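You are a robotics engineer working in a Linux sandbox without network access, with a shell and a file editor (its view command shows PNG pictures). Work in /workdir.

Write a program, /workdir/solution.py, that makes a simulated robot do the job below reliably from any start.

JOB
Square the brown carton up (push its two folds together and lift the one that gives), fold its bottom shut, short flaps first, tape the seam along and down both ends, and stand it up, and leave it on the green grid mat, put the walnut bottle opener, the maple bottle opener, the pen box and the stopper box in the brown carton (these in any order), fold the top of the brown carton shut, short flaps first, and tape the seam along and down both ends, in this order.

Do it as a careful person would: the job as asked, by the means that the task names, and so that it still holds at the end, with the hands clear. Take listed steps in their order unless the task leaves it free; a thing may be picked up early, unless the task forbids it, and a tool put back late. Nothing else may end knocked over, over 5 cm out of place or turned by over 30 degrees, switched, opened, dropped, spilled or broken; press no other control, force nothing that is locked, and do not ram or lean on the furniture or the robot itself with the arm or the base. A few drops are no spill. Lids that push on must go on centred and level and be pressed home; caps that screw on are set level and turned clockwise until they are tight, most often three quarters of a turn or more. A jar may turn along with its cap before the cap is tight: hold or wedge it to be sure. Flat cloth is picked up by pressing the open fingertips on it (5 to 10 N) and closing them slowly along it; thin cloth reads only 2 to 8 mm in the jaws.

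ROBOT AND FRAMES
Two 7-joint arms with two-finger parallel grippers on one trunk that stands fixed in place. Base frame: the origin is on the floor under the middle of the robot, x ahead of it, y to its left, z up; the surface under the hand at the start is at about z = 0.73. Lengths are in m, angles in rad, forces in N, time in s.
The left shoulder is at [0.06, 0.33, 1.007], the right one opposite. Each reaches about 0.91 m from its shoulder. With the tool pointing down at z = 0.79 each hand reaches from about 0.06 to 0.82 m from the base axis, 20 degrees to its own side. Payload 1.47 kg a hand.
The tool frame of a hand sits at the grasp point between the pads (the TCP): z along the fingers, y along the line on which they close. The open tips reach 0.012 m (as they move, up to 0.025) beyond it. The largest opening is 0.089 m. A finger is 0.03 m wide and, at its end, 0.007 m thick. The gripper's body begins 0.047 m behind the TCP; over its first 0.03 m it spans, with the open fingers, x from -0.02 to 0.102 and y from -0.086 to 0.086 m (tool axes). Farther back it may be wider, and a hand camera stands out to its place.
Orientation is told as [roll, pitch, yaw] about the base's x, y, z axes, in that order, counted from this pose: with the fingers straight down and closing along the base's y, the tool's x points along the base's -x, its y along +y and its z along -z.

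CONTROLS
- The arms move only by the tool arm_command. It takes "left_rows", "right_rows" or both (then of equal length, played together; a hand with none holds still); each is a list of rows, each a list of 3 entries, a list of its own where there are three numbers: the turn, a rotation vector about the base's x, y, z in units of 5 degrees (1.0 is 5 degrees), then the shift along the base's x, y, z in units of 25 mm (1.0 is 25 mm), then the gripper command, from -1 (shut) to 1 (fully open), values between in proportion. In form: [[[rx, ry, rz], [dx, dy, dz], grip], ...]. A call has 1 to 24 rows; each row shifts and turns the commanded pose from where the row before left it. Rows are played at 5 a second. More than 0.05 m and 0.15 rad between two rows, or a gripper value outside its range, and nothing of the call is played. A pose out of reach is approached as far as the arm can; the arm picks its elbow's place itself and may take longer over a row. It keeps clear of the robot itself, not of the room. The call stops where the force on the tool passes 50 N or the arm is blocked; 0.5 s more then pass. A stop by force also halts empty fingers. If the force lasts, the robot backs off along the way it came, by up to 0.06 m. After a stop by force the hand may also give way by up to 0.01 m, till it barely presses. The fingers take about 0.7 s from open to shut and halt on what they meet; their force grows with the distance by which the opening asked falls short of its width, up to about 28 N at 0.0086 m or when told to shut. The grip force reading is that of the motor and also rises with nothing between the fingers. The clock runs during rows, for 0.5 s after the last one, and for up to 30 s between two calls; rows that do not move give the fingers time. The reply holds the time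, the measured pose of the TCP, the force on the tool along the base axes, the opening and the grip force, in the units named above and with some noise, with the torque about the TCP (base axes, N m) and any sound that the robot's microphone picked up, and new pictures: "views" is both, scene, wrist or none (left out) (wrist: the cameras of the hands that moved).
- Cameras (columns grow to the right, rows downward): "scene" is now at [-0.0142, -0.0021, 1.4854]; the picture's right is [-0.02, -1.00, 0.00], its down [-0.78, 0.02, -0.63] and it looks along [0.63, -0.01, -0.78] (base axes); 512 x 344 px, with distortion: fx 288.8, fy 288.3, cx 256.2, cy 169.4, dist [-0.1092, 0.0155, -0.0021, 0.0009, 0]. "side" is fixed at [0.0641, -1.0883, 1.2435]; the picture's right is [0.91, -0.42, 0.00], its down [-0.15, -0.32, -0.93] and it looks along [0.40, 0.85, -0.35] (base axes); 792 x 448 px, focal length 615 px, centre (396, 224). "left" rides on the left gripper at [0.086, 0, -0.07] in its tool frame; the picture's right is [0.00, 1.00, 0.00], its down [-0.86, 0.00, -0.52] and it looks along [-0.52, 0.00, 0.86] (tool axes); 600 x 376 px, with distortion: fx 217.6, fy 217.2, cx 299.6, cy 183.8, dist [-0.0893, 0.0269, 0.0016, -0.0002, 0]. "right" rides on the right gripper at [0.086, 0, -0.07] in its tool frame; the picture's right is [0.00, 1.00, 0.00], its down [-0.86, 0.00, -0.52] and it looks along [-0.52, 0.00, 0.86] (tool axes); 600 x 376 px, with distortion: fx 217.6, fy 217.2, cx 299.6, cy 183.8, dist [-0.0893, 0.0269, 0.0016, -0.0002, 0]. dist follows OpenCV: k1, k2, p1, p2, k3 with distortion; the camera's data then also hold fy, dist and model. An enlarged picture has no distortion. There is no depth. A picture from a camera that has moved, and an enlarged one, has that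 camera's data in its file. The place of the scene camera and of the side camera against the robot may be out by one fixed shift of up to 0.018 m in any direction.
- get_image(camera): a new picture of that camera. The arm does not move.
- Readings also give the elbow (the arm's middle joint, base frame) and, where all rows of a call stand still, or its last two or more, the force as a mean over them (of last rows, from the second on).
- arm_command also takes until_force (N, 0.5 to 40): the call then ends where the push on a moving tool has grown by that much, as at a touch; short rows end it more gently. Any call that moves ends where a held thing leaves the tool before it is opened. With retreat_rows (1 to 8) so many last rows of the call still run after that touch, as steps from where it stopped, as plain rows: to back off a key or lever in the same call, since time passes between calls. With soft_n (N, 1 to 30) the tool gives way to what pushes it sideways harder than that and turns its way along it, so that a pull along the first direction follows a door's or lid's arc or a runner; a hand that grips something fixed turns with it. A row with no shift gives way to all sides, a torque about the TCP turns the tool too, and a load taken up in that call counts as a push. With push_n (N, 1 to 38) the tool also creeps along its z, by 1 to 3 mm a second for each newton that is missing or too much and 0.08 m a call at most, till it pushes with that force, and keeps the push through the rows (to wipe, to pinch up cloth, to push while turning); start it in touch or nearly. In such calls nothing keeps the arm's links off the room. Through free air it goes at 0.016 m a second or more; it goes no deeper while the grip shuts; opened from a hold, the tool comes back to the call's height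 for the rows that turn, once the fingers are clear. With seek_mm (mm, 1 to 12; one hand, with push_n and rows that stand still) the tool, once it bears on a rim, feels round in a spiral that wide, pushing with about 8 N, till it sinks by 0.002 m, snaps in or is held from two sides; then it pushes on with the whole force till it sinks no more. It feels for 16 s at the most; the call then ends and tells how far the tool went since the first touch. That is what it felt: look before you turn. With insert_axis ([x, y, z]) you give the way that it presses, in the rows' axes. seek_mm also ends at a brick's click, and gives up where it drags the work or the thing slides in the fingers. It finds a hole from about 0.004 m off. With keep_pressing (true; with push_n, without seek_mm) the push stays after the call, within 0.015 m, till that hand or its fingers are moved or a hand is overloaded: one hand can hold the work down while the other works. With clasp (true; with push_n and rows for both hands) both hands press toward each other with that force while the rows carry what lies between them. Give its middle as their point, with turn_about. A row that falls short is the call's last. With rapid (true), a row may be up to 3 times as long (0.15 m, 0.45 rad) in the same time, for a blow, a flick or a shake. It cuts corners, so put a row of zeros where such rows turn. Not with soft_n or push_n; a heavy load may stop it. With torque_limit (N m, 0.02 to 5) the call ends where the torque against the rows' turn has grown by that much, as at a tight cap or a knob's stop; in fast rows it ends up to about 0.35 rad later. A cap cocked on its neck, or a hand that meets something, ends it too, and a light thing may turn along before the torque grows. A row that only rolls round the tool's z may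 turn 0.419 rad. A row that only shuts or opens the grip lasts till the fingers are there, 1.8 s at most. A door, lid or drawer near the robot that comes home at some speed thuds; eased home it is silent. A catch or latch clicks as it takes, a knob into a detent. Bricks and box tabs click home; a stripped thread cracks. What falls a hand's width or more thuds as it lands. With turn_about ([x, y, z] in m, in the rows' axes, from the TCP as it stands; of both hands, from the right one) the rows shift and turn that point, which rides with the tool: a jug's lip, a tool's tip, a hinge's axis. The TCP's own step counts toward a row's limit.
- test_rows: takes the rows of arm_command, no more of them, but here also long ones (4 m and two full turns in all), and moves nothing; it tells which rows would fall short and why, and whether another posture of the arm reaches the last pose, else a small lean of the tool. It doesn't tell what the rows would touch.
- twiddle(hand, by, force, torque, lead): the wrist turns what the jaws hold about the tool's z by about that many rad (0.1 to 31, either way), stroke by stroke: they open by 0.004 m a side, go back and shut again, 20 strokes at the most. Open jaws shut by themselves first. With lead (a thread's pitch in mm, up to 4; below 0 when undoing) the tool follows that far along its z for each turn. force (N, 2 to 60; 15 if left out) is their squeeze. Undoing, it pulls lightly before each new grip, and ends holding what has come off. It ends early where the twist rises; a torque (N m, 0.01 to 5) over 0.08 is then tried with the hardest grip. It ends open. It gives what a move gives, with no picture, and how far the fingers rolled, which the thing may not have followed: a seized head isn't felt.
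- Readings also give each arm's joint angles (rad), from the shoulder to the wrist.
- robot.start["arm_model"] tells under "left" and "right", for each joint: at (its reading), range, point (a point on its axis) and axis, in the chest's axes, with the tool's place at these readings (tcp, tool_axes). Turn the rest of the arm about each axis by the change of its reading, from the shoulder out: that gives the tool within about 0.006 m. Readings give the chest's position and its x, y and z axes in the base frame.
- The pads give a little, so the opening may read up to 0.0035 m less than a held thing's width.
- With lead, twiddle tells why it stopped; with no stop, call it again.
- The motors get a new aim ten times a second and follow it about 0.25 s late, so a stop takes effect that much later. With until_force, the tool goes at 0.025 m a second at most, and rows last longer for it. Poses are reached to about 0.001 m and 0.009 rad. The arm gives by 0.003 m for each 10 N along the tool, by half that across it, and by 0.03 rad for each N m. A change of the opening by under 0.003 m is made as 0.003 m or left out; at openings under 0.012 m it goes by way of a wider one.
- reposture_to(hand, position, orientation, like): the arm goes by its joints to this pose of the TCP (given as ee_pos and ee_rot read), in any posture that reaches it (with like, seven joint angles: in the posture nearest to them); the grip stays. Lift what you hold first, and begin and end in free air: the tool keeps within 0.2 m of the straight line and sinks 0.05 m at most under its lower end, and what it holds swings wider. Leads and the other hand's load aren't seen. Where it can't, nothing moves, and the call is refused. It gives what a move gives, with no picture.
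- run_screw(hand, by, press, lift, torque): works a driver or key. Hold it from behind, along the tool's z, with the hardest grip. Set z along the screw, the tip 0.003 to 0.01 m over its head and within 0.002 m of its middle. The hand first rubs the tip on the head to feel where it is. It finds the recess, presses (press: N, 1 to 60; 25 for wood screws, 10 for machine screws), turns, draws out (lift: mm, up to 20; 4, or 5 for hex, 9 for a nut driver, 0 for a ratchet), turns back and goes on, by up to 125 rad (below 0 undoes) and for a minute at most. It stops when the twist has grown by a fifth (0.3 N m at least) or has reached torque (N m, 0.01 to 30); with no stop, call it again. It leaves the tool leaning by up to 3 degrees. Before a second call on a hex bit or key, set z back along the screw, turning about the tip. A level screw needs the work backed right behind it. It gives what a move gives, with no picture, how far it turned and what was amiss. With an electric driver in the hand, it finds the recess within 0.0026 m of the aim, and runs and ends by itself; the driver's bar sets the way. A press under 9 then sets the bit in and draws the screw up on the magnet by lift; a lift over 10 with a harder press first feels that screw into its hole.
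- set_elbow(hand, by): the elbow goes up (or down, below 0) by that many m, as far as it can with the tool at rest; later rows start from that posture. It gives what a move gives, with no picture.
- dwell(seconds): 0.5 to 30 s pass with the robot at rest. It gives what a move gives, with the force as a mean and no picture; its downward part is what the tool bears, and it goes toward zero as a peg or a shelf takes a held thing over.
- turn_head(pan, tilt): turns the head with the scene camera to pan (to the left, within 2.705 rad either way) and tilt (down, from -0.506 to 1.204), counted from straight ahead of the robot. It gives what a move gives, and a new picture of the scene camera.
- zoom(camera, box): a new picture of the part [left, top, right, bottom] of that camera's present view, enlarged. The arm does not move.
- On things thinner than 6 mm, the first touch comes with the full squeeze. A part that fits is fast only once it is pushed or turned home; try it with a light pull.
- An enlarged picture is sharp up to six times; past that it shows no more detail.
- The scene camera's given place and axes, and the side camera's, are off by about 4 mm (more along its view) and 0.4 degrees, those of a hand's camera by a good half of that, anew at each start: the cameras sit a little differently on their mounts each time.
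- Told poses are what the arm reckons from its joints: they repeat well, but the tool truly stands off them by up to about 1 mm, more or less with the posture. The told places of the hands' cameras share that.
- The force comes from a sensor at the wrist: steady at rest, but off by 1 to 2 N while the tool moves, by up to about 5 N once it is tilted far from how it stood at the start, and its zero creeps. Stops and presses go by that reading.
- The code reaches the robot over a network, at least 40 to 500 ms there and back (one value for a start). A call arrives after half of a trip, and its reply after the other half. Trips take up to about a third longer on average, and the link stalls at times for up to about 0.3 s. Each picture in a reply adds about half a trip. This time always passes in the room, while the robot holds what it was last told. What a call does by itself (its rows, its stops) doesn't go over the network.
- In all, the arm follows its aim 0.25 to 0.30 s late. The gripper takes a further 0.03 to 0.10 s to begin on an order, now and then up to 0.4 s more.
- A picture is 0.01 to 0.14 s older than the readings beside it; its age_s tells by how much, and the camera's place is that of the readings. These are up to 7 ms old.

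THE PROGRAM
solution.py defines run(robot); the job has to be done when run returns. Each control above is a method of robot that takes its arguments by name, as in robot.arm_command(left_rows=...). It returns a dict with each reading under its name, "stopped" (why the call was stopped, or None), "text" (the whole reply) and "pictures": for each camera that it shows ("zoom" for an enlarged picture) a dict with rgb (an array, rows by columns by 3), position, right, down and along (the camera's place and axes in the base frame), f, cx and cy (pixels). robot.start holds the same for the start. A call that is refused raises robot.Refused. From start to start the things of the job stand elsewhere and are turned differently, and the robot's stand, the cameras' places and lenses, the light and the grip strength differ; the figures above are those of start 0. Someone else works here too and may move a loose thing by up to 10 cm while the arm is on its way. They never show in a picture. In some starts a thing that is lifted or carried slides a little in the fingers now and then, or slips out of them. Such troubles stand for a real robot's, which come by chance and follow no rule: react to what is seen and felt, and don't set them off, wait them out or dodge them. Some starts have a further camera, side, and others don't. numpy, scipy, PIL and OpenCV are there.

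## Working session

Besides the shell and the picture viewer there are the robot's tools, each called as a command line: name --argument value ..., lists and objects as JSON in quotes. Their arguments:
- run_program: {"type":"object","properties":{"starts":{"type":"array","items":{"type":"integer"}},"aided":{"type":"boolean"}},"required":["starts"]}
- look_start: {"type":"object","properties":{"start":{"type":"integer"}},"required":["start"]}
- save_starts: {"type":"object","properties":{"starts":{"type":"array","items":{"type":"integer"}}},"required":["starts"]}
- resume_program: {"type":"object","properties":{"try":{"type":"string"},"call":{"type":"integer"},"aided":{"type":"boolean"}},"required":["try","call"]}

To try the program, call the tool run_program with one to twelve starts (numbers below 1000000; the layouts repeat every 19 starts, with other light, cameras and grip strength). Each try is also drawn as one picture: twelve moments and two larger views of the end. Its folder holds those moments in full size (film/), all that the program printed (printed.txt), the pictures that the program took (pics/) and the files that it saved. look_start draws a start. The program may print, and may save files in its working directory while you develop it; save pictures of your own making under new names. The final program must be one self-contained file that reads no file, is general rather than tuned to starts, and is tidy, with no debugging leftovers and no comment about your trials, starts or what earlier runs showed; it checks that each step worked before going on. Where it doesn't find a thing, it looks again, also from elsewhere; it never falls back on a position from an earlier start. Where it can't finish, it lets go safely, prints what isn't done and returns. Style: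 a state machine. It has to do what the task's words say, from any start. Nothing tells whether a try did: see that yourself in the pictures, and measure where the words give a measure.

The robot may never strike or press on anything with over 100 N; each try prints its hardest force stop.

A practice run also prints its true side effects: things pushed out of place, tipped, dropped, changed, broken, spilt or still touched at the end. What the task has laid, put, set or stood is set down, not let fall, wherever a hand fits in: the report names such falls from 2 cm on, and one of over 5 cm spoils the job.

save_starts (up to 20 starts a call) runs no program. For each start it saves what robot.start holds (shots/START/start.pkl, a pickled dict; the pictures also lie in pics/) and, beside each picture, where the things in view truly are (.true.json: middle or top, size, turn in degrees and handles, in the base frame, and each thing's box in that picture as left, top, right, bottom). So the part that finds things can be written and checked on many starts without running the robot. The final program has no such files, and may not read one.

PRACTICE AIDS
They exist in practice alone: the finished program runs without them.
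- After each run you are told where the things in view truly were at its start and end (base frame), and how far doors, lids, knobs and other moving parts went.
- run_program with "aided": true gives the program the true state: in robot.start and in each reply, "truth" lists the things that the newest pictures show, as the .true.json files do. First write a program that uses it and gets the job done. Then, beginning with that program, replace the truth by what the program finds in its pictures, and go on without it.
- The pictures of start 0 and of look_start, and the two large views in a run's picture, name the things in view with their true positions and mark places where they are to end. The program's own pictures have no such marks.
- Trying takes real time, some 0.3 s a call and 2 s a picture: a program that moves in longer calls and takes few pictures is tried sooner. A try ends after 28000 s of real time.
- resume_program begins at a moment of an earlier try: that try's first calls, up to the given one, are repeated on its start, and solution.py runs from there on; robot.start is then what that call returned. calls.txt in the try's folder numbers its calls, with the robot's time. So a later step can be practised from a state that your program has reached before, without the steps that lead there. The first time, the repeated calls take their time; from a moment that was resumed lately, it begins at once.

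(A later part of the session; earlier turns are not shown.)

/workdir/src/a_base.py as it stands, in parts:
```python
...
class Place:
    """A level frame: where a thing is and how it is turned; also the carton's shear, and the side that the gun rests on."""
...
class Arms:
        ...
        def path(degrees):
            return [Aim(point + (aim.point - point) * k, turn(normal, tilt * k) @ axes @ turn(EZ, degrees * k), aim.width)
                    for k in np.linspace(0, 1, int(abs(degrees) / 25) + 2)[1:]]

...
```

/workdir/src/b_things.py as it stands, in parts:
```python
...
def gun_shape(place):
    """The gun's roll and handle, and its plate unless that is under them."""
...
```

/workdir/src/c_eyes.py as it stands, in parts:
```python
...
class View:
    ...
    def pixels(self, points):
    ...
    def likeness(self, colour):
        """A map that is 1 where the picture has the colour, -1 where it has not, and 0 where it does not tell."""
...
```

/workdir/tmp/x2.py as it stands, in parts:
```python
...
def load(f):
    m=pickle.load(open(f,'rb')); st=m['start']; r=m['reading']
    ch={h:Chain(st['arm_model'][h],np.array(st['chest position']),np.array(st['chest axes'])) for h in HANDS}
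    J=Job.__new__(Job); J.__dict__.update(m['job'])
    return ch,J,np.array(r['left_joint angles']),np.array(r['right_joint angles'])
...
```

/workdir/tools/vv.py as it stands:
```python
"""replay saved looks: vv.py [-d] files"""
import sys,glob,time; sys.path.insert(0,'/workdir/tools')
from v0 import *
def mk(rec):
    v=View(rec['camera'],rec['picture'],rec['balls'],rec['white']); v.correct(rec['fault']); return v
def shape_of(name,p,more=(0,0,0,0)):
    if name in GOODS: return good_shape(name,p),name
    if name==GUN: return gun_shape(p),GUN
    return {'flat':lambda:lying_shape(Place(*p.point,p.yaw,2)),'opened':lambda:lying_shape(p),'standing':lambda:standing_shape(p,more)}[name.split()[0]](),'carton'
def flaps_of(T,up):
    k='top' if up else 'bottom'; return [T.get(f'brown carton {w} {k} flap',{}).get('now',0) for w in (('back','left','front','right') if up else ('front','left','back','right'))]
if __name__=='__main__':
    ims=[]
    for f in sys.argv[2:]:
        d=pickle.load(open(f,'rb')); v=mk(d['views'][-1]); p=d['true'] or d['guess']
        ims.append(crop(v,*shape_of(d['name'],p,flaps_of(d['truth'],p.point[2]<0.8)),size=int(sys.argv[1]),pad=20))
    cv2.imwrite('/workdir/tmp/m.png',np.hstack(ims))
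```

```bash
cd /workdir && sed -n 901,960p src/d_job.py; cat src/b_things.py
```

```text
        if self.waiting:
            return 'pick'
        self.arms.park('left')
        return 'short_flaps'

    def stow(self):
        """Lays the good in its berth: the stopper box on the floor at one end, the others on each other at the other."""
        name, box = self.waiting[0], self.to_hub()
        good = GOODS[name]
        under = sum(other.size[2] for key, other in GOODS.items()
                    if key not in self.waiting and other.berth[1] * good.berth[1] > 0)
        level = -HALF_HIGH + 1.5 * BOARD + under + good.size[1] / 2 * abs(sin(good.roll))
        berth = self.in_carton(good.pitch, good.roll, BERTH_YAW)
        down = box.at(*good.berth, level) - berth @ self.held
        with self.reaching_in(Aim(down + 0.03 * EZ, berth), good.pitch):
            self.set_down(down, 0.02)
            self.arms.shift('left', -0.012 * berth[:, 2], step=0.015)
        contents = self.look_in()
        if not newcomer(self.contents, contents):
            raise Trouble(f'the {name} is not to be seen in the carton')
        self.done.add(f'put the {self.waiting.pop(0)} in')
        return self.go_on(contents)

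    def retrieve(self):
        """Takes out a good that has fallen into the carton, so that it can be laid in. Its height is felt for."""
        arms, name, box, fallen = self.arms, self.waiting[0], self.box, self.fallen
        x, y, _ = fallen.point + (np.clip(fallen.point[1], -0.04, 0.04) - fallen.point[1]) * fallen.ey
        pitch, yaw = np.interp(y, [-0.03, 0.04], [25, 0]), np.clip(fallen.yaw, -30, 30)
        axes = min((self.in_carton(pitch, roll, yaw) for roll in range(-20, 21)), key=lambda axes: abs(x - 0.09 * axes[:, 2] @ box.ex))
        with self.reaching_in(Aim(box.at(x, y, 0.06) - tip_reach(0) * axes[:, 2], axes, 0), pitch):
            if not arms.shift('left', -0.1 * EZ, step=0.005, touch=3):
                raise Trouble(f'the {name} was not felt')
            top = arms.point['left']
            arms.go('left', Aim(top + 0.012 * EZ), Aim(width=0.051, rows=5))
            arms.go('left', Aim(top - 0.02 * EZ), step=0.004, touch=6)
            arms.grasp('left', name, 0.017, 0.05)
        self.choice = 1, pitch, 0
        arms.go('left', Aim(self.hub()))
        return 'fetch'

    def finish(self):
        self.arms.park(*HANDS)
        print('The job is done.')
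        return 'stop'


def run(robot):
    job, state = Job(robot), 'survey'
    while state != 'stop':
        state = job.step(state)


# ---------------------------------------------------------------- the things

FLAT, FLAT_SHEAR = (0.246, 0.372), 2
OPEN, SHORTS_IN, HALF_SHUT, SHUT = (0, 0, 0, 0), (10, 50, 10, 50), (35, 52, 35, 52), (90, 90, 90, 90)
GUN = 'tape gun'
GUN_HOLD = tool(-EZ, -EX)
UPRIGHT, TIPPED = (0, 0), 40
HANDLE = 0.131, 0.021, -0.0875, -0.017
PLATE = [(-0.042, -0.035), (-0.042, 0.024), (0.07, 0.024), (0.15, -0.057)]

# What the gun may rest on: how far it is then rolled and its nose raised, where it is gripped, and how thick it is there.
Rest = namedtuple('Rest', 'rolled raised grasp thick')
RESTS = {
    'plate': Rest(0, 0, GUN_GRASP, 0.022),
    'hub': Rest(180, 0, (-0.132, 0.017, 0.003), 0.022),
    'rim': Rest(-90, 22, (0.036, 0, 0.076), 0.054),
    'roller': Rest(90, 7, (0.036, 0, 0.076), 0.054),
    'nose': Rest(-90, -50, (-0.067, 0, 0.165), 0.034),
}

# A good's size; its berth in the carton; where along it and at what pitch it is held; the hand's roll in the berth.
Good = namedtuple('Good', 'size berth offset pitch roll')
GOODS = {
    'maple bottle opener': Good((0.128, 0.048, 0.022), (-0.016, -0.04), -0.011, 25, 10),
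    'stopper box': Good((0.095, 0.044, 0.038), (0.035, 0.053), 0.014, 0, -18),
    'walnut bottle opener': Good((0.128, 0.048, 0.022), (-0.016, -0.04), -0.011, 25, 10),
    'pen box': Good((0.15, 0.04, 0.026), (-0.016, -0.025), 0.0, 25, 10),
}
BERTH_YAW = 7
FLOOR = np.dstack([*np.mgrid[-0.07:0.071:0.002, -0.104:0.105:0.002], np.full((71, 105), -0.02)])
OPENER_SIDE = [(-0.064, 0.009), (-0.055, 0.0165), (0.025, 0.024), (0.048, 0.024), (0.059, 0.019), (0.064, 0.01)]

# A colour is a stroke of some radius in the plane of log(red / green) and log(green / blue); the table is at zero.
COLOURS = {
    'table': ((0.0, 0.0), (0.0, 0.0), 0.17),
    'mat': ((-0.42, 0.14), (-0.8, 0.2), 0.25),
    'carton': ((0.19, 0.29), (0.45, 0.9), 0.18),
    GUN: ((0.42, 0.85), (1.0, 0.14), 0.42),
    'handle': ((0.55, 0.12), (1.15, 0.15), 0.24),
    'maple bottle opener': ((0.06, 0.16), (0.12, 0.21), 0.09),
    'walnut bottle opener': ((0.15, 0.04), (0.24, 0.12), 0.095),
    'pen box': ((-0.13, -0.26), (-0.45, -0.53), 0.17),
    'stopper box': ((0.38, -0.03), (0.9, 0.03), 0.2),
}


# A shape is a list of convex bodies, each given by its corners. One with only four is a cover that hides the others.

def rectangle(long, wide, x=0.0, y=0.0):
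    return [(x + i * long / 2, y + j * wide / 2) for i, j in ((1, 1), (-1, 1), (-1, -1), (1, -1))]


def prism(place, outline, low, high):
    flat = np.array(outline) @ place.axes.T[:2] + place.point * (1, 1, 0)
    return np.vstack([flat + low * EZ, flat + high * EZ])


def mat_shape(place):
    return [prism(place, rectangle(*MAT), TABLE, TABLE + 0.0005)]


def good_shape(name, place, cut=0.0):
    """A good, less some share of its height at the foot."""
    long, wide, high = GOODS[name].size
    outline = [(x, side * y) for x, y in OPENER_SIDE for side in (1, -1)] if 'opener' in name else rectangle(long, wide)
    return [prism(place, outline, TABLE + cut * high, TABLE + high)]


def gun_shape(place):
    """The gun's roll and handle, and its plate unless that is under them."""
    rolled, raised, *_ = RESTS[place.rest]
    axes = place.axes @ turn(EY, -raised) @ turn(EX, rolled)
    roll = [(0.036 + 0.054 * cos(angle), 0.009 + 0.054 * sin(angle)) for angle in range(0, 360, 15)]
    bodies = [np.array([(x, y, z) for z in levels for x, y in outline]) @ axes.T for outline, levels in
              ((roll, (-0.024, 0.024)), (rectangle(*HANDLE), (-0.013, 0.013)), (PLATE, [-GUN_HEIGHT]))]
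    middle = vec(*place.point[:2], TABLE - np.vstack(bodies)[:, 2].min())
    return [middle + body for body in (bodies if rolled else bodies[:-1])]


def carton_shape(middle, axes, shear, flaps):
    """The carton's walls and its eight flaps. The near, left, far and right upper ones are folded in by some angles."""
    inner = np.array(rectangle(-0.15, -0.22))[[0, 3, 2, 1]] @ [[sin(shear), -cos(shear), 0], EY]
    walls, bodies = [], []
    for first, last, high, angle in zip(inner, np.roll(inner, -1, axis=0), (0.048, 0.044) * 2, flaps):
        along = unit(last - first)
        inward = vec(along[1], -along[0], 0)
        board = np.array([first, last, last - BOARD * inward, first - BOARD * inward])
        walls += [board + high * EZ, board - high * EZ]
        board = board + 0.003 * np.outer([1, -1, -1, 1], along)
        for hinge, way in ((high, cos(angle) * EZ + sin(angle) * inward), (-high, -EZ)):
            bodies.append(np.vstack([board, board + FLAP * way]) + hinge * EZ)
    return [middle + body @ axes.T for body in (np.vstack(walls), *bodies)]


def lying_shape(place):
    """The carton on one of its long walls; its place is under the middle of that wall."""
    middle = place.at(0, -0.075 * cos(place.shear), BOARD + 0.075 * sin(place.shear))
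    return carton_shape(middle, np.column_stack([EZ, place.ey, -place.ex]), place.shear, OPEN)


def standing_shape(place, flaps):
    """The carton on its lower flaps, or on its bottom if it stands too low for that."""
    shape = carton_shape(place.point, place.axes, place.shear, flaps)
    return shape if place.point[2] > TABLE + 2 * HALF_HIGH else shape[:1] + shape[1::2]


def clearance(place, size, points):
    """The least level distance of some points from a rectangle."""
    over = np.abs(place.local(points)[:, :2]) - np.array(size) / 2
    return (np.linalg.norm(np.maximum(over, 0), axis=1) + np.minimum(over.max(axis=1), 0)).min()


def apart(first, second):
    """How far two places of a thing are apart, a turn counted by the way that its ends go; the ends are alike."""
    return np.linalg.norm((first.point - second.point)[:2]) + 0.08 * abs(sin(first.yaw - second.yaw))


def gun_moved(first, second):
    way = max(np.linalg.norm(first.at(x, 0, 0) - second.at(x, 0, 0)) for x in (-0.08, 0.08))
    return way > 0.03 or first.rest != second.rest


def gun_grip(gun, pitch, roll):
    """A hand round the gun, with its wrist leaning toward the nose and toward the gun's right."""
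    rest, axes = RESTS[gun.rest], gun.axes @ turn(EX, roll) @ turn(EY, pitch) @ GUN_HOLD
    return Aim(gun.at(*rest.grasp) - 0.02 * abs(sin(roll)) * axes[:, 2], axes, rest.thick + 0.028)


def footprint(shape):
    """Points close together all round the foot of a shape."""
    feet = [np.float32(body[:, :2]) for body in shape]
    hulls = [np.pad(cv2.convexHull(foot)[:, 0], ((0, 0), (0, 1))) for foot in feet]
    return np.vstack([np.linspace(first, last, 2 + int(np.linalg.norm(last - first) / 0.01))
                      for hull in hulls for first, last in zip(hull, np.roll(hull, 1, axis=0))])
```

```bash
cd /workdir && cat src/c_eyes.py
```

```text
# ---------------------------------------------------------------- seeing

# Where a thing was seen and in what form; how many points of its outline agree less those that don't, and their share.
Sighting = namedtuple('Sighting', 'place form score share')
PLAIN, DIM = 0.55, 0.42


class View:
    """A picture with its camera. A fault is the camera's shift and turn off its told pose, in its own axes."""

    def __init__(self, camera, picture, balls, white=None):
        self.camera, self.picture = camera, picture
        self.told = np.array(picture['position']), np.array([picture[key] for key in ('right', 'down', 'along')]).T
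        self.lens = np.array([[picture['f'], 0, picture['cx']], [0, picture.get('fy', picture['f']), picture['cy']], [0, 0, 1]])
        self.dist = np.zeros(5) if picture.get('dist') is None else np.array(picture['dist'], float)
        self.correct(np.zeros(6))
        light = np.log(cv2.GaussianBlur(picture['rgb'].astype(np.float32), (0, 0), 0.7) + 6)
        self.tint = light[..., :2] - light[..., 1:]
        self.free = self._free_of(balls)
        self.white = self._table_tint(light[..., 1]) if white is None else white
        self.maps = {}

    def correct(self, fault):
        eye, axes = self.told
        self.eye, self.axes = eye + axes @ fault[:3], axes @ Rotation.from_rotvec(fault[3:]).as_matrix()

    def _free_of(self, balls):
        """One where no part of the arms is in the picture."""
        height, width = self.tint.shape[:2]
        grid = np.stack(np.meshgrid(np.arange(2.0, width, 4), np.arange(2.0, height, 4)), -1)
        flat = cv2.undistortPoints(grid.reshape(-1, 1, 2), self.lens, self.dist).reshape(grid.shape)
        rays = unit(np.dstack([flat, np.ones(grid.shape[:2])])) @ self.axes.T
        centres = balls[:, :3] - self.eye
        near = np.sqrt(np.maximum((centres ** 2).sum(1) - balls[:, 3] ** 2, 0))
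        free = ~((rays @ centres.T > near) & (near > 0)).any(axis=2)
        return cv2.resize(free.astype(np.float32), (width, height), interpolation=cv2.INTER_NEAREST)

    def _table_tint(self, light):
        points = vec(*product(np.arange(0.4, 0.75, 0.008), np.arange(-0.6, 0.35, 0.008), [TABLE]))
        red, blue, light, free = (self.read(image, points) for image in (*cv2.split(self.tint), light, self.free))
        plain = (free > 0.99) & (np.abs(red) < 0.17) & (np.abs(blue) < 0.22)
        if plain.sum() < 50:
            raise Trouble('the table is not in sight')
        plain &= light >= np.percentile(light[plain], 30)
        return vec(np.median(red[plain]), np.median(blue[plain]))

    def pixels(self, points):
        x, y, z = np.moveaxis((points - self.eye) @ self.axes, -1, 0)
        x, y = np.clip([x, y] / np.maximum(z, 1e-3), -3, 3)
        k1, k2, p1, p2, k3 = self.dist
        r2 = x * x + y * y
        gain = 1 + r2 * (k1 + r2 * (k2 + r2 * k3))
        bent = [x * gain + 2 * p1 * x * y + p2 * (r2 + 2 * x * x), y * gain + p1 * (r2 + 2 * y * y) + 2 * p2 * x * y]
        return np.stack(bent, -1) * self.lens.diagonal()[:2] + self.lens[:2, 2]

    def read(self, image, points):
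        columns, rows = np.moveaxis(self.pixels(points) - 0.5, -1, 0)
        return ndimage.map_coordinates(image, [rows, columns], order=1)

    def likeness(self, colour):
        """A map that is 1 where the picture has the colour, -1 where it has not, and 0 where it does not tell."""
        if colour not in self.maps:
            first, last, radius = map(np.array, COLOURS[colour])
            stroke, off = last - first, self.tint - self.white - first
            off = off - np.clip(off @ stroke / (stroke @ stroke + 1e-9), 0, 1)[..., None] * stroke
            like = np.clip(2.5 * (1 - np.linalg.norm(off, axis=2) / radius), -1, 1) * self.free
            if colour == 'mat':
                like = (like - self.likeness('table')) / 2
            if colour == GUN and self.camera in HANDS:
                # From above, the glossy roll may look as pale as the carton.
                like = np.maximum(like, self.likeness('carton'))
            self.maps[colour] = like
        return self.maps[colour]

    def rim(self, shape, spacing):
        """Points of a shape's outline as seen from here, as weights of its corners, with their outward normals."""
        corners = np.vstack(shape)
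        pick, rays = np.eye(len(corners)), corners - self.eye
        weights, normals, cones = [], [], []
        for body in np.split(np.arange(len(corners)), np.cumsum([len(body) for body in shape])[:-1]):
            flat = rays[body] @ tool(rays[body].mean(0), vec(0.6, 0.8, 0))
            hull = body[cv2.convexHull(np.float32(flat[:, :2] / flat[:, 2:]), returnPoints=False).ravel()]
            cones.append(unit(np.cross(rays[np.roll(hull, -1)], rays[hull])))
            for first, last, normal in zip(hull, np.roll(hull, -1), cones[-1]):
                count = int(np.linalg.norm(corners[last] - corners[first]) / spacing + 0.7) * (len(body) > 4)
                for share in (np.arange(count) + 0.5) / max(count, 1):
                    weights.append((1 - share) * pick[first] + share * pick[last])
                    normals.append(normal)
        weights, normals = np.array(weights), np.array(normals)
        beyond = weights @ rays + 0.0007 * normals
        bare = np.all([(beyond @ cone.T).max(axis=1) > 0 for cone in cones], axis=0)
        return weights[bare], normals[bare]

    def edges(self, shape, colour, reach):
        """The planes through the camera in which a colour ends near a shape's outline, and how many were looked for."""
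        weights, normals = self.rim(shape, 0.005)
        points = weights @ np.vstack(shape)
        offsets = np.arange(-reach - 0.003, reach + 0.00301, 0.0005)
        across = points[:, None] + offsets[:, None] * normals[:, None]
        sums = np.cumsum(self.read(self.likeness(colour), across), axis=1)
        steps = (2 * sums[:, 6:-6] - sums[:, :-12] - sums[:, 12:]) / 6
        offsets = offsets[6:-6] + 0.00025
        best = np.argmax(steps - 0.3 * np.abs(offsets) / reach, axis=1)
        in_sight = self.read(self.free, across).min(axis=1) > 0.5
        found = in_sight & (steps[np.arange(len(best)), best] > (1.25 if colour == 'mat' else 0.9))
        rays = unit(self._halfway(points + offsets[best, None] * normals, normals) - self.eye)
        planes = unit(normals - rays * (normals * rays).sum(1, keepdims=True)) @ self.axes
        return weights[found], planes[found], in_sight.sum()

    def _halfway(self, points, normals):
        """Moves points that are near an edge to where the colours of its two sides are mixed evenly."""
        half = 3 * np.linalg.norm(points - self.eye, axis=1, keepdims=True) / self.lens[0, 0] * normals
        across = points[:, None] + np.linspace(-1, 1, 13)[:, None] * half[:, None]
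        rgb = np.dstack([self.read(plane, across) for plane in cv2.split(self.picture['rgb'].astype(np.float32))])
        rgb -= rgb[:, -2:].mean(1, keepdims=True)
        inner = rgb[:, :2].mean(1, keepdims=True)
        share = np.clip((rgb * inner).sum(2) / ((inner ** 2).sum(2) + 1), 0, 1).mean(1, keepdims=True)
        return points + (2 * share - 1) * 13 / 12 * half

    def misses(self, shape, edges):
        weights, planes, _ = edges
        return ((weights @ np.vstack(shape) - self.eye) @ self.axes * planes).sum(1)

    def search(self, model, colour, guesses, span):
        """The best of some guesses at a model's numbers, each tried all over a span of x and y, the first two."""
        like, best = self.likeness(colour), (-np.inf, None)
        shifts = vec(*product(np.arange(-span[0], span[0], 0.005), np.arange(-span[1], span[1], 0.005), [0]))
        if len(guesses) > 1:
            probes = model(guesses[0])[0].mean(0) + np.pad(rectangle(0.03, 0.03) + [(0, 0)], ((0, 0), (0, 1)))
            shifts = shifts[self.read(like, probes + shifts[:, None]).max(axis=1) > -0.3]
        for guess in guesses if len(shifts) else ():
            shape = model(guess)
            weights, normals = self.rim(shape, np.ptp(np.vstack(shape), axis=0).max() / 12)
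            points = weights @ np.vstack(shape) + shifts[:, None]
            scores = (self.read(like, points - 0.005 * normals) - self.read(like, points + 0.006 * normals)).mean(1)
            if scores.max() > best[0]:
                best = scores.max(), guess + np.pad(shifts[scores.argmax(), :2], (0, len(guess) - 2))
        return best[1]

    def fit(self, model, colour, start, spread):
        """Refines a model's numbers. Also tells how many points of its outline agree, and how many are in sight."""
        numbers = start
        for reach in (0.012, 0.008, 0.004):
            edges = self.edges(model(numbers), colour, reach)
            numbers = settle(lambda trial: self.misses(model(trial), edges) / (reach / 4), numbers, start, spread)
        return numbers, (np.abs(self.misses(model(numbers), edges)) < 0.002).sum(), edges[2]


def settle(misses, numbers, start, spread):
    """The numbers that make the misses least, outliers aside, and stay within about a spread of the start."""
    def terms(scaled):
        miss = misses(start + scaled * spread)
        return np.r_[np.sign(miss) * np.sqrt(np.log1p(miss ** 2)), scaled]

    return start + least_squares(terms, (numbers - start) / spread, method='lm', max_nfev=30 * len(start)).x * spread


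def newcomer(before, after):
    """Where, in the carton's frame, the largest patch of its floor lies that has changed its look; None if none has."""
    change = after - before
    change -= np.median(change, axis=(0, 1))
    changed = np.hypot(change.mean(axis=2) / 0.35, np.linalg.norm(np.diff(change), axis=2) / 0.15) > 1
    patches, count = ndimage.label(ndimage.binary_opening(changed, iterations=3))
    cells = max((FLOOR[patches == patch + 1] for patch in range(count)), key=len, default=())
    print('   patch', len(cells))  # DEV
    if len(cells) < 200:
        return None
    (xx, xy), (_, yy) = np.cov(cells[:, :2].T)
    return Place(*cells.mean(axis=0), np.arctan2(-2 * xy, yy - xx) / 2 / DEG)


class Eyes:
    """Finds the things by laying their shapes over the pictures."""

    def __init__(self, robot, arms):
        self.robot, self.arms = robot, arms
        self.faults = {camera: np.zeros(6) for camera in ('scene', *HANDS)}
        self.white = {}
        self.scene = None

    def view(self, camera, picture):
        view = View(camera, picture, self.arms.balls(camera), self.white.get(camera))
        self.white[camera] = view.white
        view.correct(self.faults[camera])
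        return view

    def glance(self, hand):
        return self.view(hand, self.robot.get_image(camera=hand)['pictures'][hand])

    def face_table(self):
        self.scene = self.view('scene', self.robot.turn_head(pan=-0.12, tilt=0.88)['pictures']['scene'])

    def zoom(self, corners, margin):
        """An enlarged picture of the scene round some corners."""
        around = np.vstack([corners + vec(x, y, 0) for x, y in rectangle(2 * margin, 2 * margin)])
        pixels = np.clip(self.scene.pixels(around), 0, self.scene.free.shape[::-1])
        box = [*np.floor(pixels.min(0)), *np.ceil(pixels.max(0))]
        return self.view('scene', self.robot.zoom(camera='scene', box=[int(side) for side in box])['pictures']['zoom'])

    def calibrate(self, views):
        """Finds the mat, and the faults of the cameras with which all views agree on its outline."""
        def model(numbers):
            return mat_shape(Place(*numbers[:2], TABLE, numbers[2]))

        def posed(numbers):
            self.faults = dict(zip(self.faults, numbers[3:].reshape(3, 6)))
            for view in views:
                view.correct(self.faults[view.camera])
            return model(numbers)

        def misses(numbers):
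            shape = posed(numbers)
            return np.concatenate([view.misses(shape, marks) for view, marks in zip(views, edges)])

        def guess(view, near, span):
            return view.search(model, 'mat', [near], (span, span))

        rough = guess(self.scene, vec(0.56, -0.16, 0), 0.2)
        views = views + [self.zoom(model(rough)[0], 0.03)]
        own = [view.fit(model, 'mat', guess(view, rough, 0.04), vec(0.01, 0.01, 1))[0] for view in views]
        edges = [view.edges(model(numbers), 'mat', 0.006) for view, numbers in zip(views, own)]
        numbers = start = np.r_[np.median(own[:-1], axis=0), np.zeros(18)]
        spread = np.r_[0.02, 0.02, 2, [0.012] * 3, [0.004] * 3, ([0.002] * 3 + [0.003] * 3) * 2]
        for scale in (0.01, 0.002, 0.001):
            numbers = settle(lambda trial: misses(trial) / scale, numbers, start, spread)
            edges = [view.edges(posed(numbers), 'mat', 0.004) for view in views]
        if (np.abs(misses(numbers)) < 0.002).sum() < 150:
            raise Trouble('the mat was not found')
        self.scene.correct(self.faults['scene'])
        return Place(*numbers[:2], TABLE, numbers[2])

    def locate(self, view, shape_at, colour, guesses, span, spread):
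        """The place of a shape in a view, or None. Its numbers are x, y, yaw and whatever else the shape takes."""
        def model(numbers):
            return shape_at(Place(numbers[0], numbers[1], TABLE, numbers[2]), *numbers[3:])

        numbers = view.search(model, colour, guesses, span)
        if numbers is None:
            return None
        numbers, agreed, in_sight = view.fit(model, colour, numbers, vec(0.02, 0.02, *spread))
        share = agreed / max(in_sight, len(view.rim(model(numbers), 0.005)[0]) / 2)
        self.shares = getattr(self, 'shares', []) + [share]  # DEV
        return Sighting(Place(*numbers[:2], TABLE, numbers[2]), numbers[3:], 2 * agreed - in_sight, share)

    def views(self, shape, margin, above=None, free=None):
        """Views of a shape, one after the other: from a hand that is above it, from the head, and from a free hand."""
        if above:
            yield self.glance(above)
            self.arms.shift(above, 0.04 * (EZ - EX))
            yield self.glance(above)
        yield from (self.zoom(np.vstack(shape), wider) for wider in (margin, margin + 0.1))
        if free:
            self.arms.swing_to(free, LOOKOUT[free], HAND_DOWN, POSTURE['lookout'][free])
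            view = self.glance(free)
            self.arms.park(free)
            yield view

    def seek(self, name, views, guess, span, turns, shape_at, colour, forms=((),), spread=(), least=PLAIN):
        """Looks in one view after the other till a thing is plainly seen, and takes the form of it that fits best."""
        sightings = []
        for view in views:
            for form in forms:
                guesses = [vec(*guess.point[:2], guess.yaw + by, *form) for by in turns]
                sightings.append(self.locate(view, shape_at, colour, guesses, span, (8, *spread)))
            sightings = [sighting for sighting in sightings if sighting and sighting.share >= least]
            if any(sighting.share >= PLAIN for sighting in sightings):
                break
        if not sightings:
            raise Trouble(f'the {name} was not found')
        return max(sightings, key=lambda sighting: (sighting.share >= PLAIN, sighting.score))

    def good(self, name, guess, span=(0.12, 0.12), **hands):
        """A good. On the mat its sides take on the mat's colour, so its top alone is tried too."""
        turns = range(0, 360, 9) if 'opener' in name else range(-90, 90, 6)
        views = self.views(good_shape(name, guess), max(span) - 0.03, **hands)
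        return self.seek(name, views, guess, span, turns, partial(good_shape, name), name, [[0], [0.95]], [0.001], DIM).place

    def gun(self, guess, span=(0.12, 0.12), rests=tuple(RESTS), **hands):
        def lying(place, rest):
            return Place(*place.point[:2], TABLE + GUN_HEIGHT, place.yaw, rest=rests[round(rest)])

        views = self.views(gun_shape(guess), max(0.03, max(span) - 0.06), **hands)
        place, form, *_ = self.seek(GUN, views, guess, span, range(-180, 180, 6), lambda *numbers: gun_shape(lying(*numbers)),
                                    GUN, [[rest] for rest in range(len(rests))], [0.001], least=DIM)
        return lying(place, *form)

    def gun_in_hand(self):
        """Where the handle shows the right hand to be on the gun: x, y and z, then its pitch and yaw."""
        point, axes = self.arms.pose('right')
        handle = prism(Place(0, 0, 0, 0), rectangle(*HANDLE), -0.0105, 0.0115)

        def model(numbers):
            hold = turn(EZ, numbers[4]) @ turn(EY, numbers[3]) @ GUN_HOLD
            return [point + (handle - numbers[:3]) @ hold @ axes.T]

        for _ in range(2):
            view = self.glance('right')
            fits = [view.fit(model, 'handle', vec(*GUN_GRASP, pitch, 0), vec(0.004, 0.003, 0.004, 8, 3)) for pitch in (0, -8)]
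            numbers, agreed, in_sight = max(fits, key=lambda fit: 2 * fit[1] - fit[2])
            if agreed > 0.6 * in_sight:
                return numbers
        raise Trouble('the tape gun is not in the fingers as it should be')

    def tape_shares(self, box, hand):
        """How much of the nearer half of the seam, and of the top of the end wall under a hand, has tape on it."""
        view, side = self.glance(hand), SIDE[hand]
        seam = [box.at(0, side * along, TOP) for along in np.linspace(0, 0.1, 21)]
        wall = [box.at(0, side * END, TOP - down) for down in np.linspace(0.01, 0.03, 11)]
        warmth = cv2.GaussianBlur(view.tint.sum(2), (0, 0), 1)
        shares = []
        for line in (seam, wall):
            across = view.read(warmth, np.array(line)[:, None] + np.outer([-0.045, -0.008, 0.008, 0.045], box.ex))
            shares.append(np.mean(across[:, 1:3].min(axis=1) - across[:, ::3].mean(axis=1) > 0.15))
        return shares

    def contents(self, box):
        """The logarithm of the colours all over the carton's floor, as the left hand's camera shows them."""
        view = self.glance('left')
        light = np.log(cv2.GaussianBlur(view.picture['rgb'].astype(np.float32), (0, 0), 1.2) + 6)
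        return np.dstack([view.read(plane, box.point + FLOOR @ box.axes.T) for plane in cv2.split(light)])

    def lying_carton(self, guess, **hands):
        """The carton on a long wall. The more it is thought to be open, the freer is its shear."""
        def shape_at(place, shear):
            return lying_shape(Place(*place.point, place.yaw, shear))

        views = self.views(lying_shape(guess), 0.08, **hands)
        place, form, *_ = self.seek('lying carton', views, guess, (0.16, 0.16), range(-45, 46, 3), shape_at, 'carton',
                                    [[guess.shear]], [np.clip(guess.shear - FLAT_SHEAR, 0.01, 15)])
        return Place(*place.point, place.yaw, max(form[0], FLAT_SHEAR))

    def any_carton(self, guess):
        """The unfolded carton, whether it lies or stands on its flaps."""
        def shape_at(place, shear, stands):
            if stands > 0.5:
                return standing_shape(Place(*place.point[:2], ON_FLAPS, place.yaw, shear), OPEN)
            return lying_shape(Place(*place.point, place.yaw, max(shear, 1)))

        forms = [(FLAT_SHEAR, 0), (15, 0), (30, 0), (60, 0), (90, 0), (30, 1), (60, 1), (90, 1)]
        views = self.views(mat_shape(guess), 0.08, free='left')
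        place, (shear, stands), *_ = self.seek('carton', views, guess, (0.2, 0.25), range(-48, 49, 6), shape_at, 'carton',
                                               forms, [15, 0.001])
        return Place(*place.point[:2], ON_FLAPS if stands > 0.5 else TABLE, place.yaw, max(shear, FLAT_SHEAR))

    def standing_carton(self, guess, *flaps, **hands):
        """The standing carton, and the angles of its upper flaps, which are about like one of the given sets."""
        def shape_at(place, shear, *angles):
            return standing_shape(Place(*place.point[:2], guess.point[2], place.yaw, shear), angles)

        views = self.views(standing_shape(guess, flaps[0]), 0.03, **hands)
        place, form, *_ = self.seek('standing carton', views, guess, (0.12, 0.12), range(-24, 25, 4), shape_at, 'carton',
                                    [(guess.shear, *angles) for angles in flaps], [3 + abs(90 - guess.shear) / 3, 8, 8, 8, 8])
        return Place(*place.point[:2], guess.point[2], place.yaw, form[0]), form[1:]
```

```bash
cd /workdir && ls runs/092_start194 | head -100; cat tmp/g1.py; cat tmp/g2.py
```

```text
calls.txt
film
film.png
log.txt
m000_survey.pkl
m011_find_things.pkl
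m016_make_room.pkl
m017_square.pkl
m036_upend.pkl
m046_overfold.pkl
m056_short_flaps.pkl
m065_long_flaps.pkl
m073_shut.pkl
m078_take_gun.pkl
m086_lift_gun.pkl
m089_review_gun.pkl
m093_take_gun.pkl
m102_put_gun.pkl
m110_take_gun.pkl
m118_lift_gun.pkl
m123_first_end.pkl
m146_seam.pkl
m152_last_end.pkl
m157_down_end.pkl
m163_leave_seam.pkl
m168_leave_seam.pkl
m169_review_gun.pkl
m173_take_gun.pkl
m180_flip_gun.pkl
m183_review_gun.pkl
m188_take_gun.pkl
m196_review_gun.pkl
m200_take_gun.pkl
m208_review_gun.pkl
m212_take_gun.pkl
m220_review_gun.pkl
m224_take_gun.pkl
m232_review_gun.pkl
m236_take_gun.pkl
m244_review_gun.pkl
m248_take_gun.pkl
m258_flip_gun.pkl
m267_review_gun.pkl
m271_take_gun.pkl
m280_put_gun.pkl
m289_check_tape.pkl
m297_turn_over.pkl
m313_seek_good.pkl
m320_pick.pkl
m327_stow.pkl
m339_pick.pkl
m346_stow.pkl
m359_pick.pkl
m366_stow.pkl
m370_review_carton.pkl
m370_review_goods.pkl
m375_seek_good.pkl
m387_review_carton.pkl
m391_seek_good.pkl
m403_review_carton.pkl
m407_seek_good.pkl
m419_review_carton.pkl
m423_seek_good.pkl
m435_review_carton.pkl
m439_seek_good.pkl
m451_review_carton.pkl
m455_seek_good.pkl
m467_review_carton.pkl
m471_seek_good.pkl
m483_review_carton.pkl
m487_seek_good.pkl
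m499_review_carton.pkl
m503_seek_good.pkl
m515_review_carton.pkl
m519_seek_good.pkl
m531_review_carton.pkl
m535_seek_good.pkl
m547_review_carton.pkl
m551_seek_good.pkl
m563_review_carton.pkl
m567_seek_good.pkl
m579_review_carton.pkl
m583_seek_good.pkl
m595_review_carton.pkl
m599_seek_good.pkl
m611_review_carton.pkl
m615_seek_good.pkl
m627_give_up.pkl
m627_review_carton.pkl
m630_stop.pkl
p086_gun.pkl
p118_gun.pkl
p123_gun.pkl
p125_gun.pkl
p293_tape.pkl
p296_tape.pkl
p317_inside.pkl
p338_inside.pkl
p358_inside.pkl
p379_inside.pkl
import sys; sys.path.insert(0,'/workdir/tools')
from vv import *
ims=[]
for a in sys.argv[1:]:
    f,k=a.split(':'); d=pickle.load(open(f,'rb')); v=mk(d['views'][int(k)]); g=d['got']; p=Place(*g.place.point[:2],0.76,g.place.yaw,rest=list(RESTS)[round(g.form[0])])
    print(f,d['truth']['red tape gun'],p.point,p.yaw,p.rest)
    ims.append(crop(v,gun_shape(p),GUN,size=380,pad=40))
cv2.imwrite('tmp/m.png',np.hstack(ims))
import sys; sys.path.insert(0,'/workdir/tools')
from vv import *
M.Sighting.__new__.__defaults__=(0,)
e=M.Eyes(None,None)
for f in sorted(glob.glob('runs/0[789]*/v*_tape.pkl')):
    d=pickle.load(open(f,'rb')); g=d['guess']; r=d['views'][0]
    if r['camera']!='right' or getattr(g,'rest','plate') not in ('rim','roller','nose','hub'): continue
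    v=mk(r); t=d['truth']['red tape gun']; o=f"{f[5:-9]} {g.rest} t{t['tilt']} got {list(RESTS)[round(d['got'].form[0])] if d['got'] else None}"
    for rest in RESTS:
        sh=lambda p:gun_shape(Place(*p.point,p.yaw,rest=rest))
        for span,turns in(((0.025,0.025),range(-12,13,6)),):
            s=e.locate(v,sh,GUN,[vec(*g.point[:2],g.yaw+b) for b in turns],span,(8,))
            o+=f" | {rest[:3]} "+('none' if s is None else f"{s.share:.2f} n{s.score}"+(f" {np.round((s.place.point-g.point)[:2]*1000)} {s.place.yaw-g.yaw:.0f}" if rest==g.rest else ''))
    print(o)
```

```bash
cd /workdir && ls runs/092_start194 | grep '^v' | tr '\n' ' '; echo; cat tools/vv.py; tools/py - <<'E'
import sys; sys.path.insert(0,'/workdir/tools')
from vv import *
M.Sighting.__new__.__defaults__=(0,)
for f in sorted(glob.glob('runs/092_start194/v*_tape.pkl')):
    d=pickle.load(open(f,'rb')); g=d['guess']; t=d['truth']['red tape gun']; got=d['got']
    print(f[-14:], [r['camera'] for r in d['views']], g.rest, np.round(g.point[:2],3), round(g.yaw), '| true', t, '| got', None if got is None else (np.round(got.place.point[:2],3), round(got.place.yaw), got.form, got.score, round(got.share,2)))
E
```

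```text
v012_maple.pkl v013_stopper.pkl v014_walnut.pkl v015_pen.pkl v016_tape.pkl v017_lying.pkl v020_lying.pkl v037_lying.pkl v047_standing.pkl v057_standing.pkl v074_standing.pkl v082_tape.pkl v093_tape.pkl v097_tape.pkl v110_tape.pkl v114_tape.pkl v173_tape.pkl v177_tape.pkl v188_tape.pkl v192_tape.pkl v200_tape.pkl v204_tape.pkl v212_tape.pkl v216_tape.pkl v224_tape.pkl v228_tape.pkl v236_tape.pkl v240_tape.pkl v248_tape.pkl v255_tape.pkl v271_tape.pkl v275_tape.pkl v288_tape.pkl v290_standing.pkl v298_standing.pkl v313_standing.pkl v315_standing.pkl v320_maple.pkl v323_maple.pkl v329_standing.pkl v342_stopper.pkl v348_standing.pkl v362_walnut.pkl v368_standing.pkl v375_standing.pkl v377_standing.pkl v386_walnut.pkl v391_standing.pkl v393_standing.pkl v402_walnut.pkl v407_standing.pkl v409_standing.pkl v418_walnut.pkl v423_standing.pkl v425_standing.pkl v434_walnut.pkl v439_standing.pkl v441_standing.pkl v450_walnut.pkl v455_standing.pkl v457_standing.pkl v466_walnut.pkl v471_standing.pkl v473_standing.pkl v482_walnut.pkl v487_standing.pkl v489_standing.pkl v498_walnut.pkl v503_standing.pkl v505_standing.pkl v514_walnut.pkl v519_standing.pkl v521_standing.pkl v530_walnut.pkl v535_standing.pkl v537_standing.pkl v546_walnut.pkl v551_standing.pkl v553_standing.pkl v562_walnut.pkl v567_standing.pkl v569_standing.pkl v578_walnut.pkl v583_standing.pkl v585_standing.pkl v594_walnut.pkl v599_standing.pkl v601_standing.pkl v610_walnut.pkl v615_standing.pkl v617_standing.pkl v626_walnut.pkl v_cal.pkl 
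"""replay saved looks: vv.py [-d] files"""
import sys,glob,time; sys.path.insert(0,'/workdir/tools')
from v0 import *
def mk(rec):
    v=View(rec['camera'],rec['picture'],rec['balls'],rec['white']); v.correct(rec['fault']); return v
def shape_of(name,p,more=(0,0,0,0)):
    if name in GOODS: return good_shape(name,p),name
    if name==GUN: return gun_shape(p),GUN
    return {'flat':lambda:lying_shape(Place(*p.point,p.yaw,2)),'opened':lambda:lying_shape(p),'standing':lambda:standing_shape(p,more)}[name.split()[0]](),'carton'
def flaps_of(T,up):
    k='top' if up else 'bottom'; return [T.get(f'brown carton {w} {k} flap',{}).get('now',0) for w in (('back','left','front','right') if up else ('front','left','back','right'))]
if __name__=='__main__':
    ims=[]
    for f in sys.argv[2:]:
        d=pickle.load(open(f,'rb')); v=mk(d['views'][-1]); p=d['true'] or d['guess']
        ims.append(crop(v,*shape_of(d['name'],p,flaps_of(d['truth'],p.point[2]<0.8)),size=int(sys.argv[1]),pad=20))
    cv2.imwrite('/workdir/tmp/m.png',np.hstack(ims))
/v016_tape.pkl ['scene'] plate [ 0.539 -0.411] 0 | true {'name': 'red tape gun', 'centre': [0.562, -0.373, 0.759], 'size': [0.307, 0.125, 0.058], 'yaw': 5.0, 'tilt': 0, 'foot_top_z': [0.73, 0.788], 'handles': [[0.47, -0.398, 0.759]]} | got (array([ 0.564, -0.375]), 5, array([0.]), np.int64(82), np.float64(0.77))
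/v082_tape.pkl ['right'] plate [ 0.564 -0.375] 5 | true {'name': 'red tape gun', 'centre': [0.562, -0.373, 0.759], 'size': [0.307, 0.125, 0.058], 'yaw': 5.0, 'tilt': 0, 'foot_top_z': [0.73, 0.788], 'handles': [[0.47, -0.398, 0.759]]} | got (array([ 0.563, -0.375]), 5, array([0.]), np.int64(71), np.float64(0.76))
/v093_tape.pkl ['scene'] plate [ 0.564 -0.375] 5 | true {'name': 'red tape gun', 'centre': [0.554, -0.306, 0.759], 'size': [0.307, 0.125, 0.058], 'yaw': -21.0, 'tilt': 0, 'foot_top_z': [0.73, 0.788], 'handles': [[0.461, -0.289, 0.759]]} | got (array([ 0.556, -0.308]), -20, array([0.]), np.int64(44), np.float64(0.65))
/v097_tape.pkl ['right'] plate [ 0.556 -0.308] -20 | true {'name': 'red tape gun', 'centre': [0.554, -0.306, 0.759], 'size': [0.307, 0.125, 0.058], 'yaw': -21.0, 'tilt': 0, 'foot_top_z': [0.73, 0.788], 'handles': [[0.461, -0.289, 0.759]]} | got (array([ 0.556, -0.308]), -20, array([0.]), np.int64(89), np.float64(0.83))
/v110_tape.pkl ['right'] plate [ 0.564 -0.375] 5 | true {'name': 'red tape gun', 'centre': [0.563, -0.374, 0.759], 'size': [0.307, 0.125, 0.058], 'yaw': 5.0, 'tilt': 0, 'foot_top_z': [0.73, 0.788], 'handles': [[0.472, -0.4, 0.759]]} | got (array([ 0.565, -0.376]), 5, array([0.]), np.int64(69), np.float64(0.76))
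/v114_tape.pkl ['right'] plate [ 0.565 -0.376] 5 | true {'name': 'red tape gun', 'centre': [0.563, -0.374, 0.759], 'size': [0.307, 0.125, 0.058], 'yaw': 5.0, 'tilt': 0, 'foot_top_z': [0.73, 0.788], 'handles': [[0.472, -0.4, 0.759]]} | got (array([ 0.565, -0.376]), 5, array([0.]), np.int64(77), np.float64(0.78))
/v173_tape.pkl ['scene'] plate [ 0.564 -0.375] 5 | true {'name': 'red tape gun', 'centre': [0.643, -0.519, 0.757], 'size': [0.307, 0.125, 0.058], 'yaw': 110.0, 'tilt': 175, 'foot_top_z': [0.714, 0.8], 'handles': [[0.659, -0.613, 0.749]]} | got (array([ 0.647, -0.524]), 107, array([1.]), np.int64(33), np.float64(0.63))
/v177_tape.pkl ['right'] hub [ 0.647 -0.524] 107 | true {'name': 'red tape gun', 'centre': [0.643, -0.519, 0.757], 'size': [0.307, 0.125, 0.058], 'yaw': 110.0, 'tilt': 175, 'foot_top_z': [0.714, 0.8], 'handles': [[0.659, -0.613, 0.749]]} | got (array([ 0.642, -0.511]), 109, array([1.]), np.int64(35), np.float64(0.65))
/v188_tape.pkl ['scene'] plate [ 0.564 -0.375] 5 | true {'name': 'red tape gun', 'centre': [0.582, -0.6, 0.757], 'size': [0.307, 0.125, 0.058], 'yaw': 85.0, 'tilt': 174, 'foot_top_z': [0.711, 0.802], 'handles': [[0.556, -0.691, 0.748]]} | got (array([ 0.585, -0.606]), 80, array([1.]), np.int64(38), np.float64(0.65))
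/v192_tape.pkl ['right'] hub [ 0.585 -0.606] 80 | true {'name': 'red tape gun', 'centre': [0.582, -0.6, 0.757], 'size': [0.307, 0.125, 0.058], 'yaw': 85.0, 'tilt': 174, 'foot_top_z': [0.711, 0.802], 'handles': [[0.556, -0.691, 0.748]]} | got (array([ 0.71 , -0.699]), 194, array([2.]), np.int64(31), np.float64(0.64))
/v200_tape.pkl ['scene'] plate [ 0.564 -0.375] 5 | true {'name': 'red tape gun', 'centre': [0.582, -0.6, 0.757], 'size': [0.307, 0.125, 0.058], 'yaw': 85.0, 'tilt': 174, 'foot_top_z': [0.711, 0.802], 'handles': [[0.556, -0.691, 0.748]]} | got (array([ 0.585, -0.605]), 80, array([1.]), np.int64(46), np.float64(0.68))
/v204_tape.pkl ['right'] hub [ 0.585 -0.605] 80 | true {'name': 'red tape gun', 'centre': [0.582, -0.6, 0.757], 'size': [0.307, 0.125, 0.058], 'yaw': 85.0, 'tilt': 174, 'foot_top_z': [0.711, 0.802], 'handles': [[0.556, -0.691, 0.748]]} | got (array([ 0.711, -0.699]), 194, array([2.]), np.int64(25), np.float64(0.61))
/v212_tape.pkl ['scene'] plate [ 0.564 -0.375] 5 | true {'name': 'red tape gun', 'centre': [0.582, -0.6, 0.757], 'size': [0.307, 0.125, 0.058], 'yaw': 85.0, 'tilt': 174, 'foot_top_z': [0.711, 0.802], 'handles': [[0.556, -0.691, 0.748]]} | got (array([ 0.585, -0.605]), 80, array([1.]), np.int64(48), np.float64(0.68))
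/v216_tape.pkl ['right'] hub [ 0.585 -0.605] 80 | true {'name': 'red tape gun', 'centre': [0.582, -0.6, 0.757], 'size': [0.307, 0.125, 0.058], 'yaw': 85.0, 'tilt': 174, 'foot_top_z': [0.711, 0.802], 'handles': [[0.556, -0.691, 0.748]]} | got (array([ 0.71 , -0.699]), 194, array([2.]), np.int64(21), np.float64(0.59))
/v224_tape.pkl ['scene'] plate [ 0.564 -0.375] 5 | true {'name': 'red tape gun', 'centre': [0.582, -0.6, 0.757], 'size': [0.307, 0.125, 0.058], 'yaw': 85.0, 'tilt': 174, 'foot_top_z': [0.711, 0.802], 'handles': [[0.556, -0.691, 0.748]]} | got (array([ 0.585, -0.604]), 80, array([1.]), np.int64(46), np.float64(0.68))
/v228_tape.pkl ['right'] hub [ 0.585 -0.604] 80 | true {'name': 'red tape gun', 'centre': [0.582, -0.6, 0.757], 'size': [0.307, 0.125, 0.058], 'yaw': 85.0, 'tilt': 174, 'foot_top_z': [0.711, 0.802], 'handles': [[0.556, -0.691, 0.748]]} | got (array([ 0.71 , -0.699]), 194, array([2.]), np.int64(23), np.float64(0.6))
/v236_tape.pkl ['scene'] plate [ 0.564 -0.375] 5 | true {'name': 'red tape gun', 'centre': [0.582, -0.6, 0.757], 'size': [0.307, 0.125, 0.058], 'yaw': 85.0, 'tilt': 174, 'foot_top_z': [0.711, 0.802], 'handles': [[0.556, -0.691, 0.748]]} | got (array([ 0.585, -0.605]), 80, array([1.]), np.int64(48), np.float64(0.68))
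/v240_tape.pkl ['right'] hub [ 0.585 -0.605] 80 | true {'name': 'red tape gun', 'centre': [0.582, -0.6, 0.757], 'size': [0.307, 0.125, 0.058], 'yaw': 85.0, 'tilt': 174, 'foot_top_z': [0.711, 0.802], 'handles': [[0.556, -0.691, 0.748]]} | got (array([ 0.71, -0.7 ]), 194, array([2.]), np.int64(23), np.float64(0.6))
/v248_tape.pkl ['scene'] plate [ 0.564 -0.375] 5 | true {'name': 'red tape gun', 'centre': [0.582, -0.6, 0.757], 'size': [0.307, 0.125, 0.058], 'yaw': 85.0, 'tilt': 174, 'foot_top_z': [0.711, 0.802], 'handles': [[0.556, -0.691, 0.748]]} | got (array([ 0.585, -0.606]), 80, array([1.]), np.int64(46), np.float64(0.68))
/v255_tape.pkl ['right', 'right', 'scene'] hub [ 0.585 -0.606] 80 | true {'name': 'red tape gun', 'centre': [0.582, -0.6, 0.757], 'size': [0.307, 0.125, 0.058], 'yaw': 85.0, 'tilt': 174, 'foot_top_z': [0.711, 0.802], 'handles': [[0.556, -0.691, 0.748]]} | got (array([ 0.586, -0.604]), 80, array([1.]), np.int64(58), np.float64(0.72))
/v271_tape.pkl ['scene'] plate [ 0.564 -0.375] 5 | true {'name': 'red tape gun', 'centre': [0.552, -0.359, 0.759], 'size': [0.307, 0.125, 0.058], 'yaw': -1.0, 'tilt': 0, 'foot_top_z': [0.73, 0.788], 'handles': [[0.458, -0.375, 0.759]]} | got (array([ 0.554, -0.361]), 0, array([0.]), np.int64(73), np.float64(0.74))
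/v275_tape.pkl ['right'] plate [ 0.554 -0.361] 0 | true {'name': 'red tape gun', 'centre': [0.552, -0.359, 0.759], 'size': [0.307, 0.125, 0.058], 'yaw': -1.0, 'tilt': 0, 'foot_top_z': [0.73, 0.788], 'handles': [[0.458, -0.375, 0.759]]} | got (array([ 0.554, -0.361]), 0, array([0.]), np.int64(65), np.float64(0.74))
/v288_tape.pkl ['right'] plate [ 0.564 -0.375] 5 | true {'name': 'red tape gun', 'centre': [0.563, -0.374, 0.759], 'size': [0.307, 0.125, 0.058], 'yaw': 5.0, 'tilt': 0, 'foot_top_z': [0.73, 0.788], 'handles': [[0.471, -0.399, 0.759]]} | got (array([ 0.564, -0.376]), 5, array([0.]), np.int64(73), np.float64(0.77))
```

```bash
cd /workdir && tools/py - <<'E'
import sys; sys.path.insert(0,'/workdir/tools')
from vv import *
M.Sighting.__new__.__defaults__=(0,)
d=pickle.load(open('runs/092_start194/v192_tape.pkl','rb')); v=mk(d['views'][0])
rgb=v.picture['rgb'][...,::-1].copy(); like=v.likeness(GUN)
L=np.uint8(np.dstack([like*120+128]*3))
for p,c in ((Place(0.582,-0.6,0.76,85,rest='hub'),(0,255,0)),(Place(0.71,-0.699,0.76,194,rest='rim'),(255,0,0))):
    sh=gun_shape(p); w,n=v.rim(sh,0.005)
    for q in v.pixels(w@np.vstack(sh)):
        for im in (rgb,L): cv2.circle(im,tuple(int(a) for a in q),1,c,-1)
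cv2.imwrite('tmp/m.png',np.hstack([rgb,L]))
E
```

```text
(no output)
```

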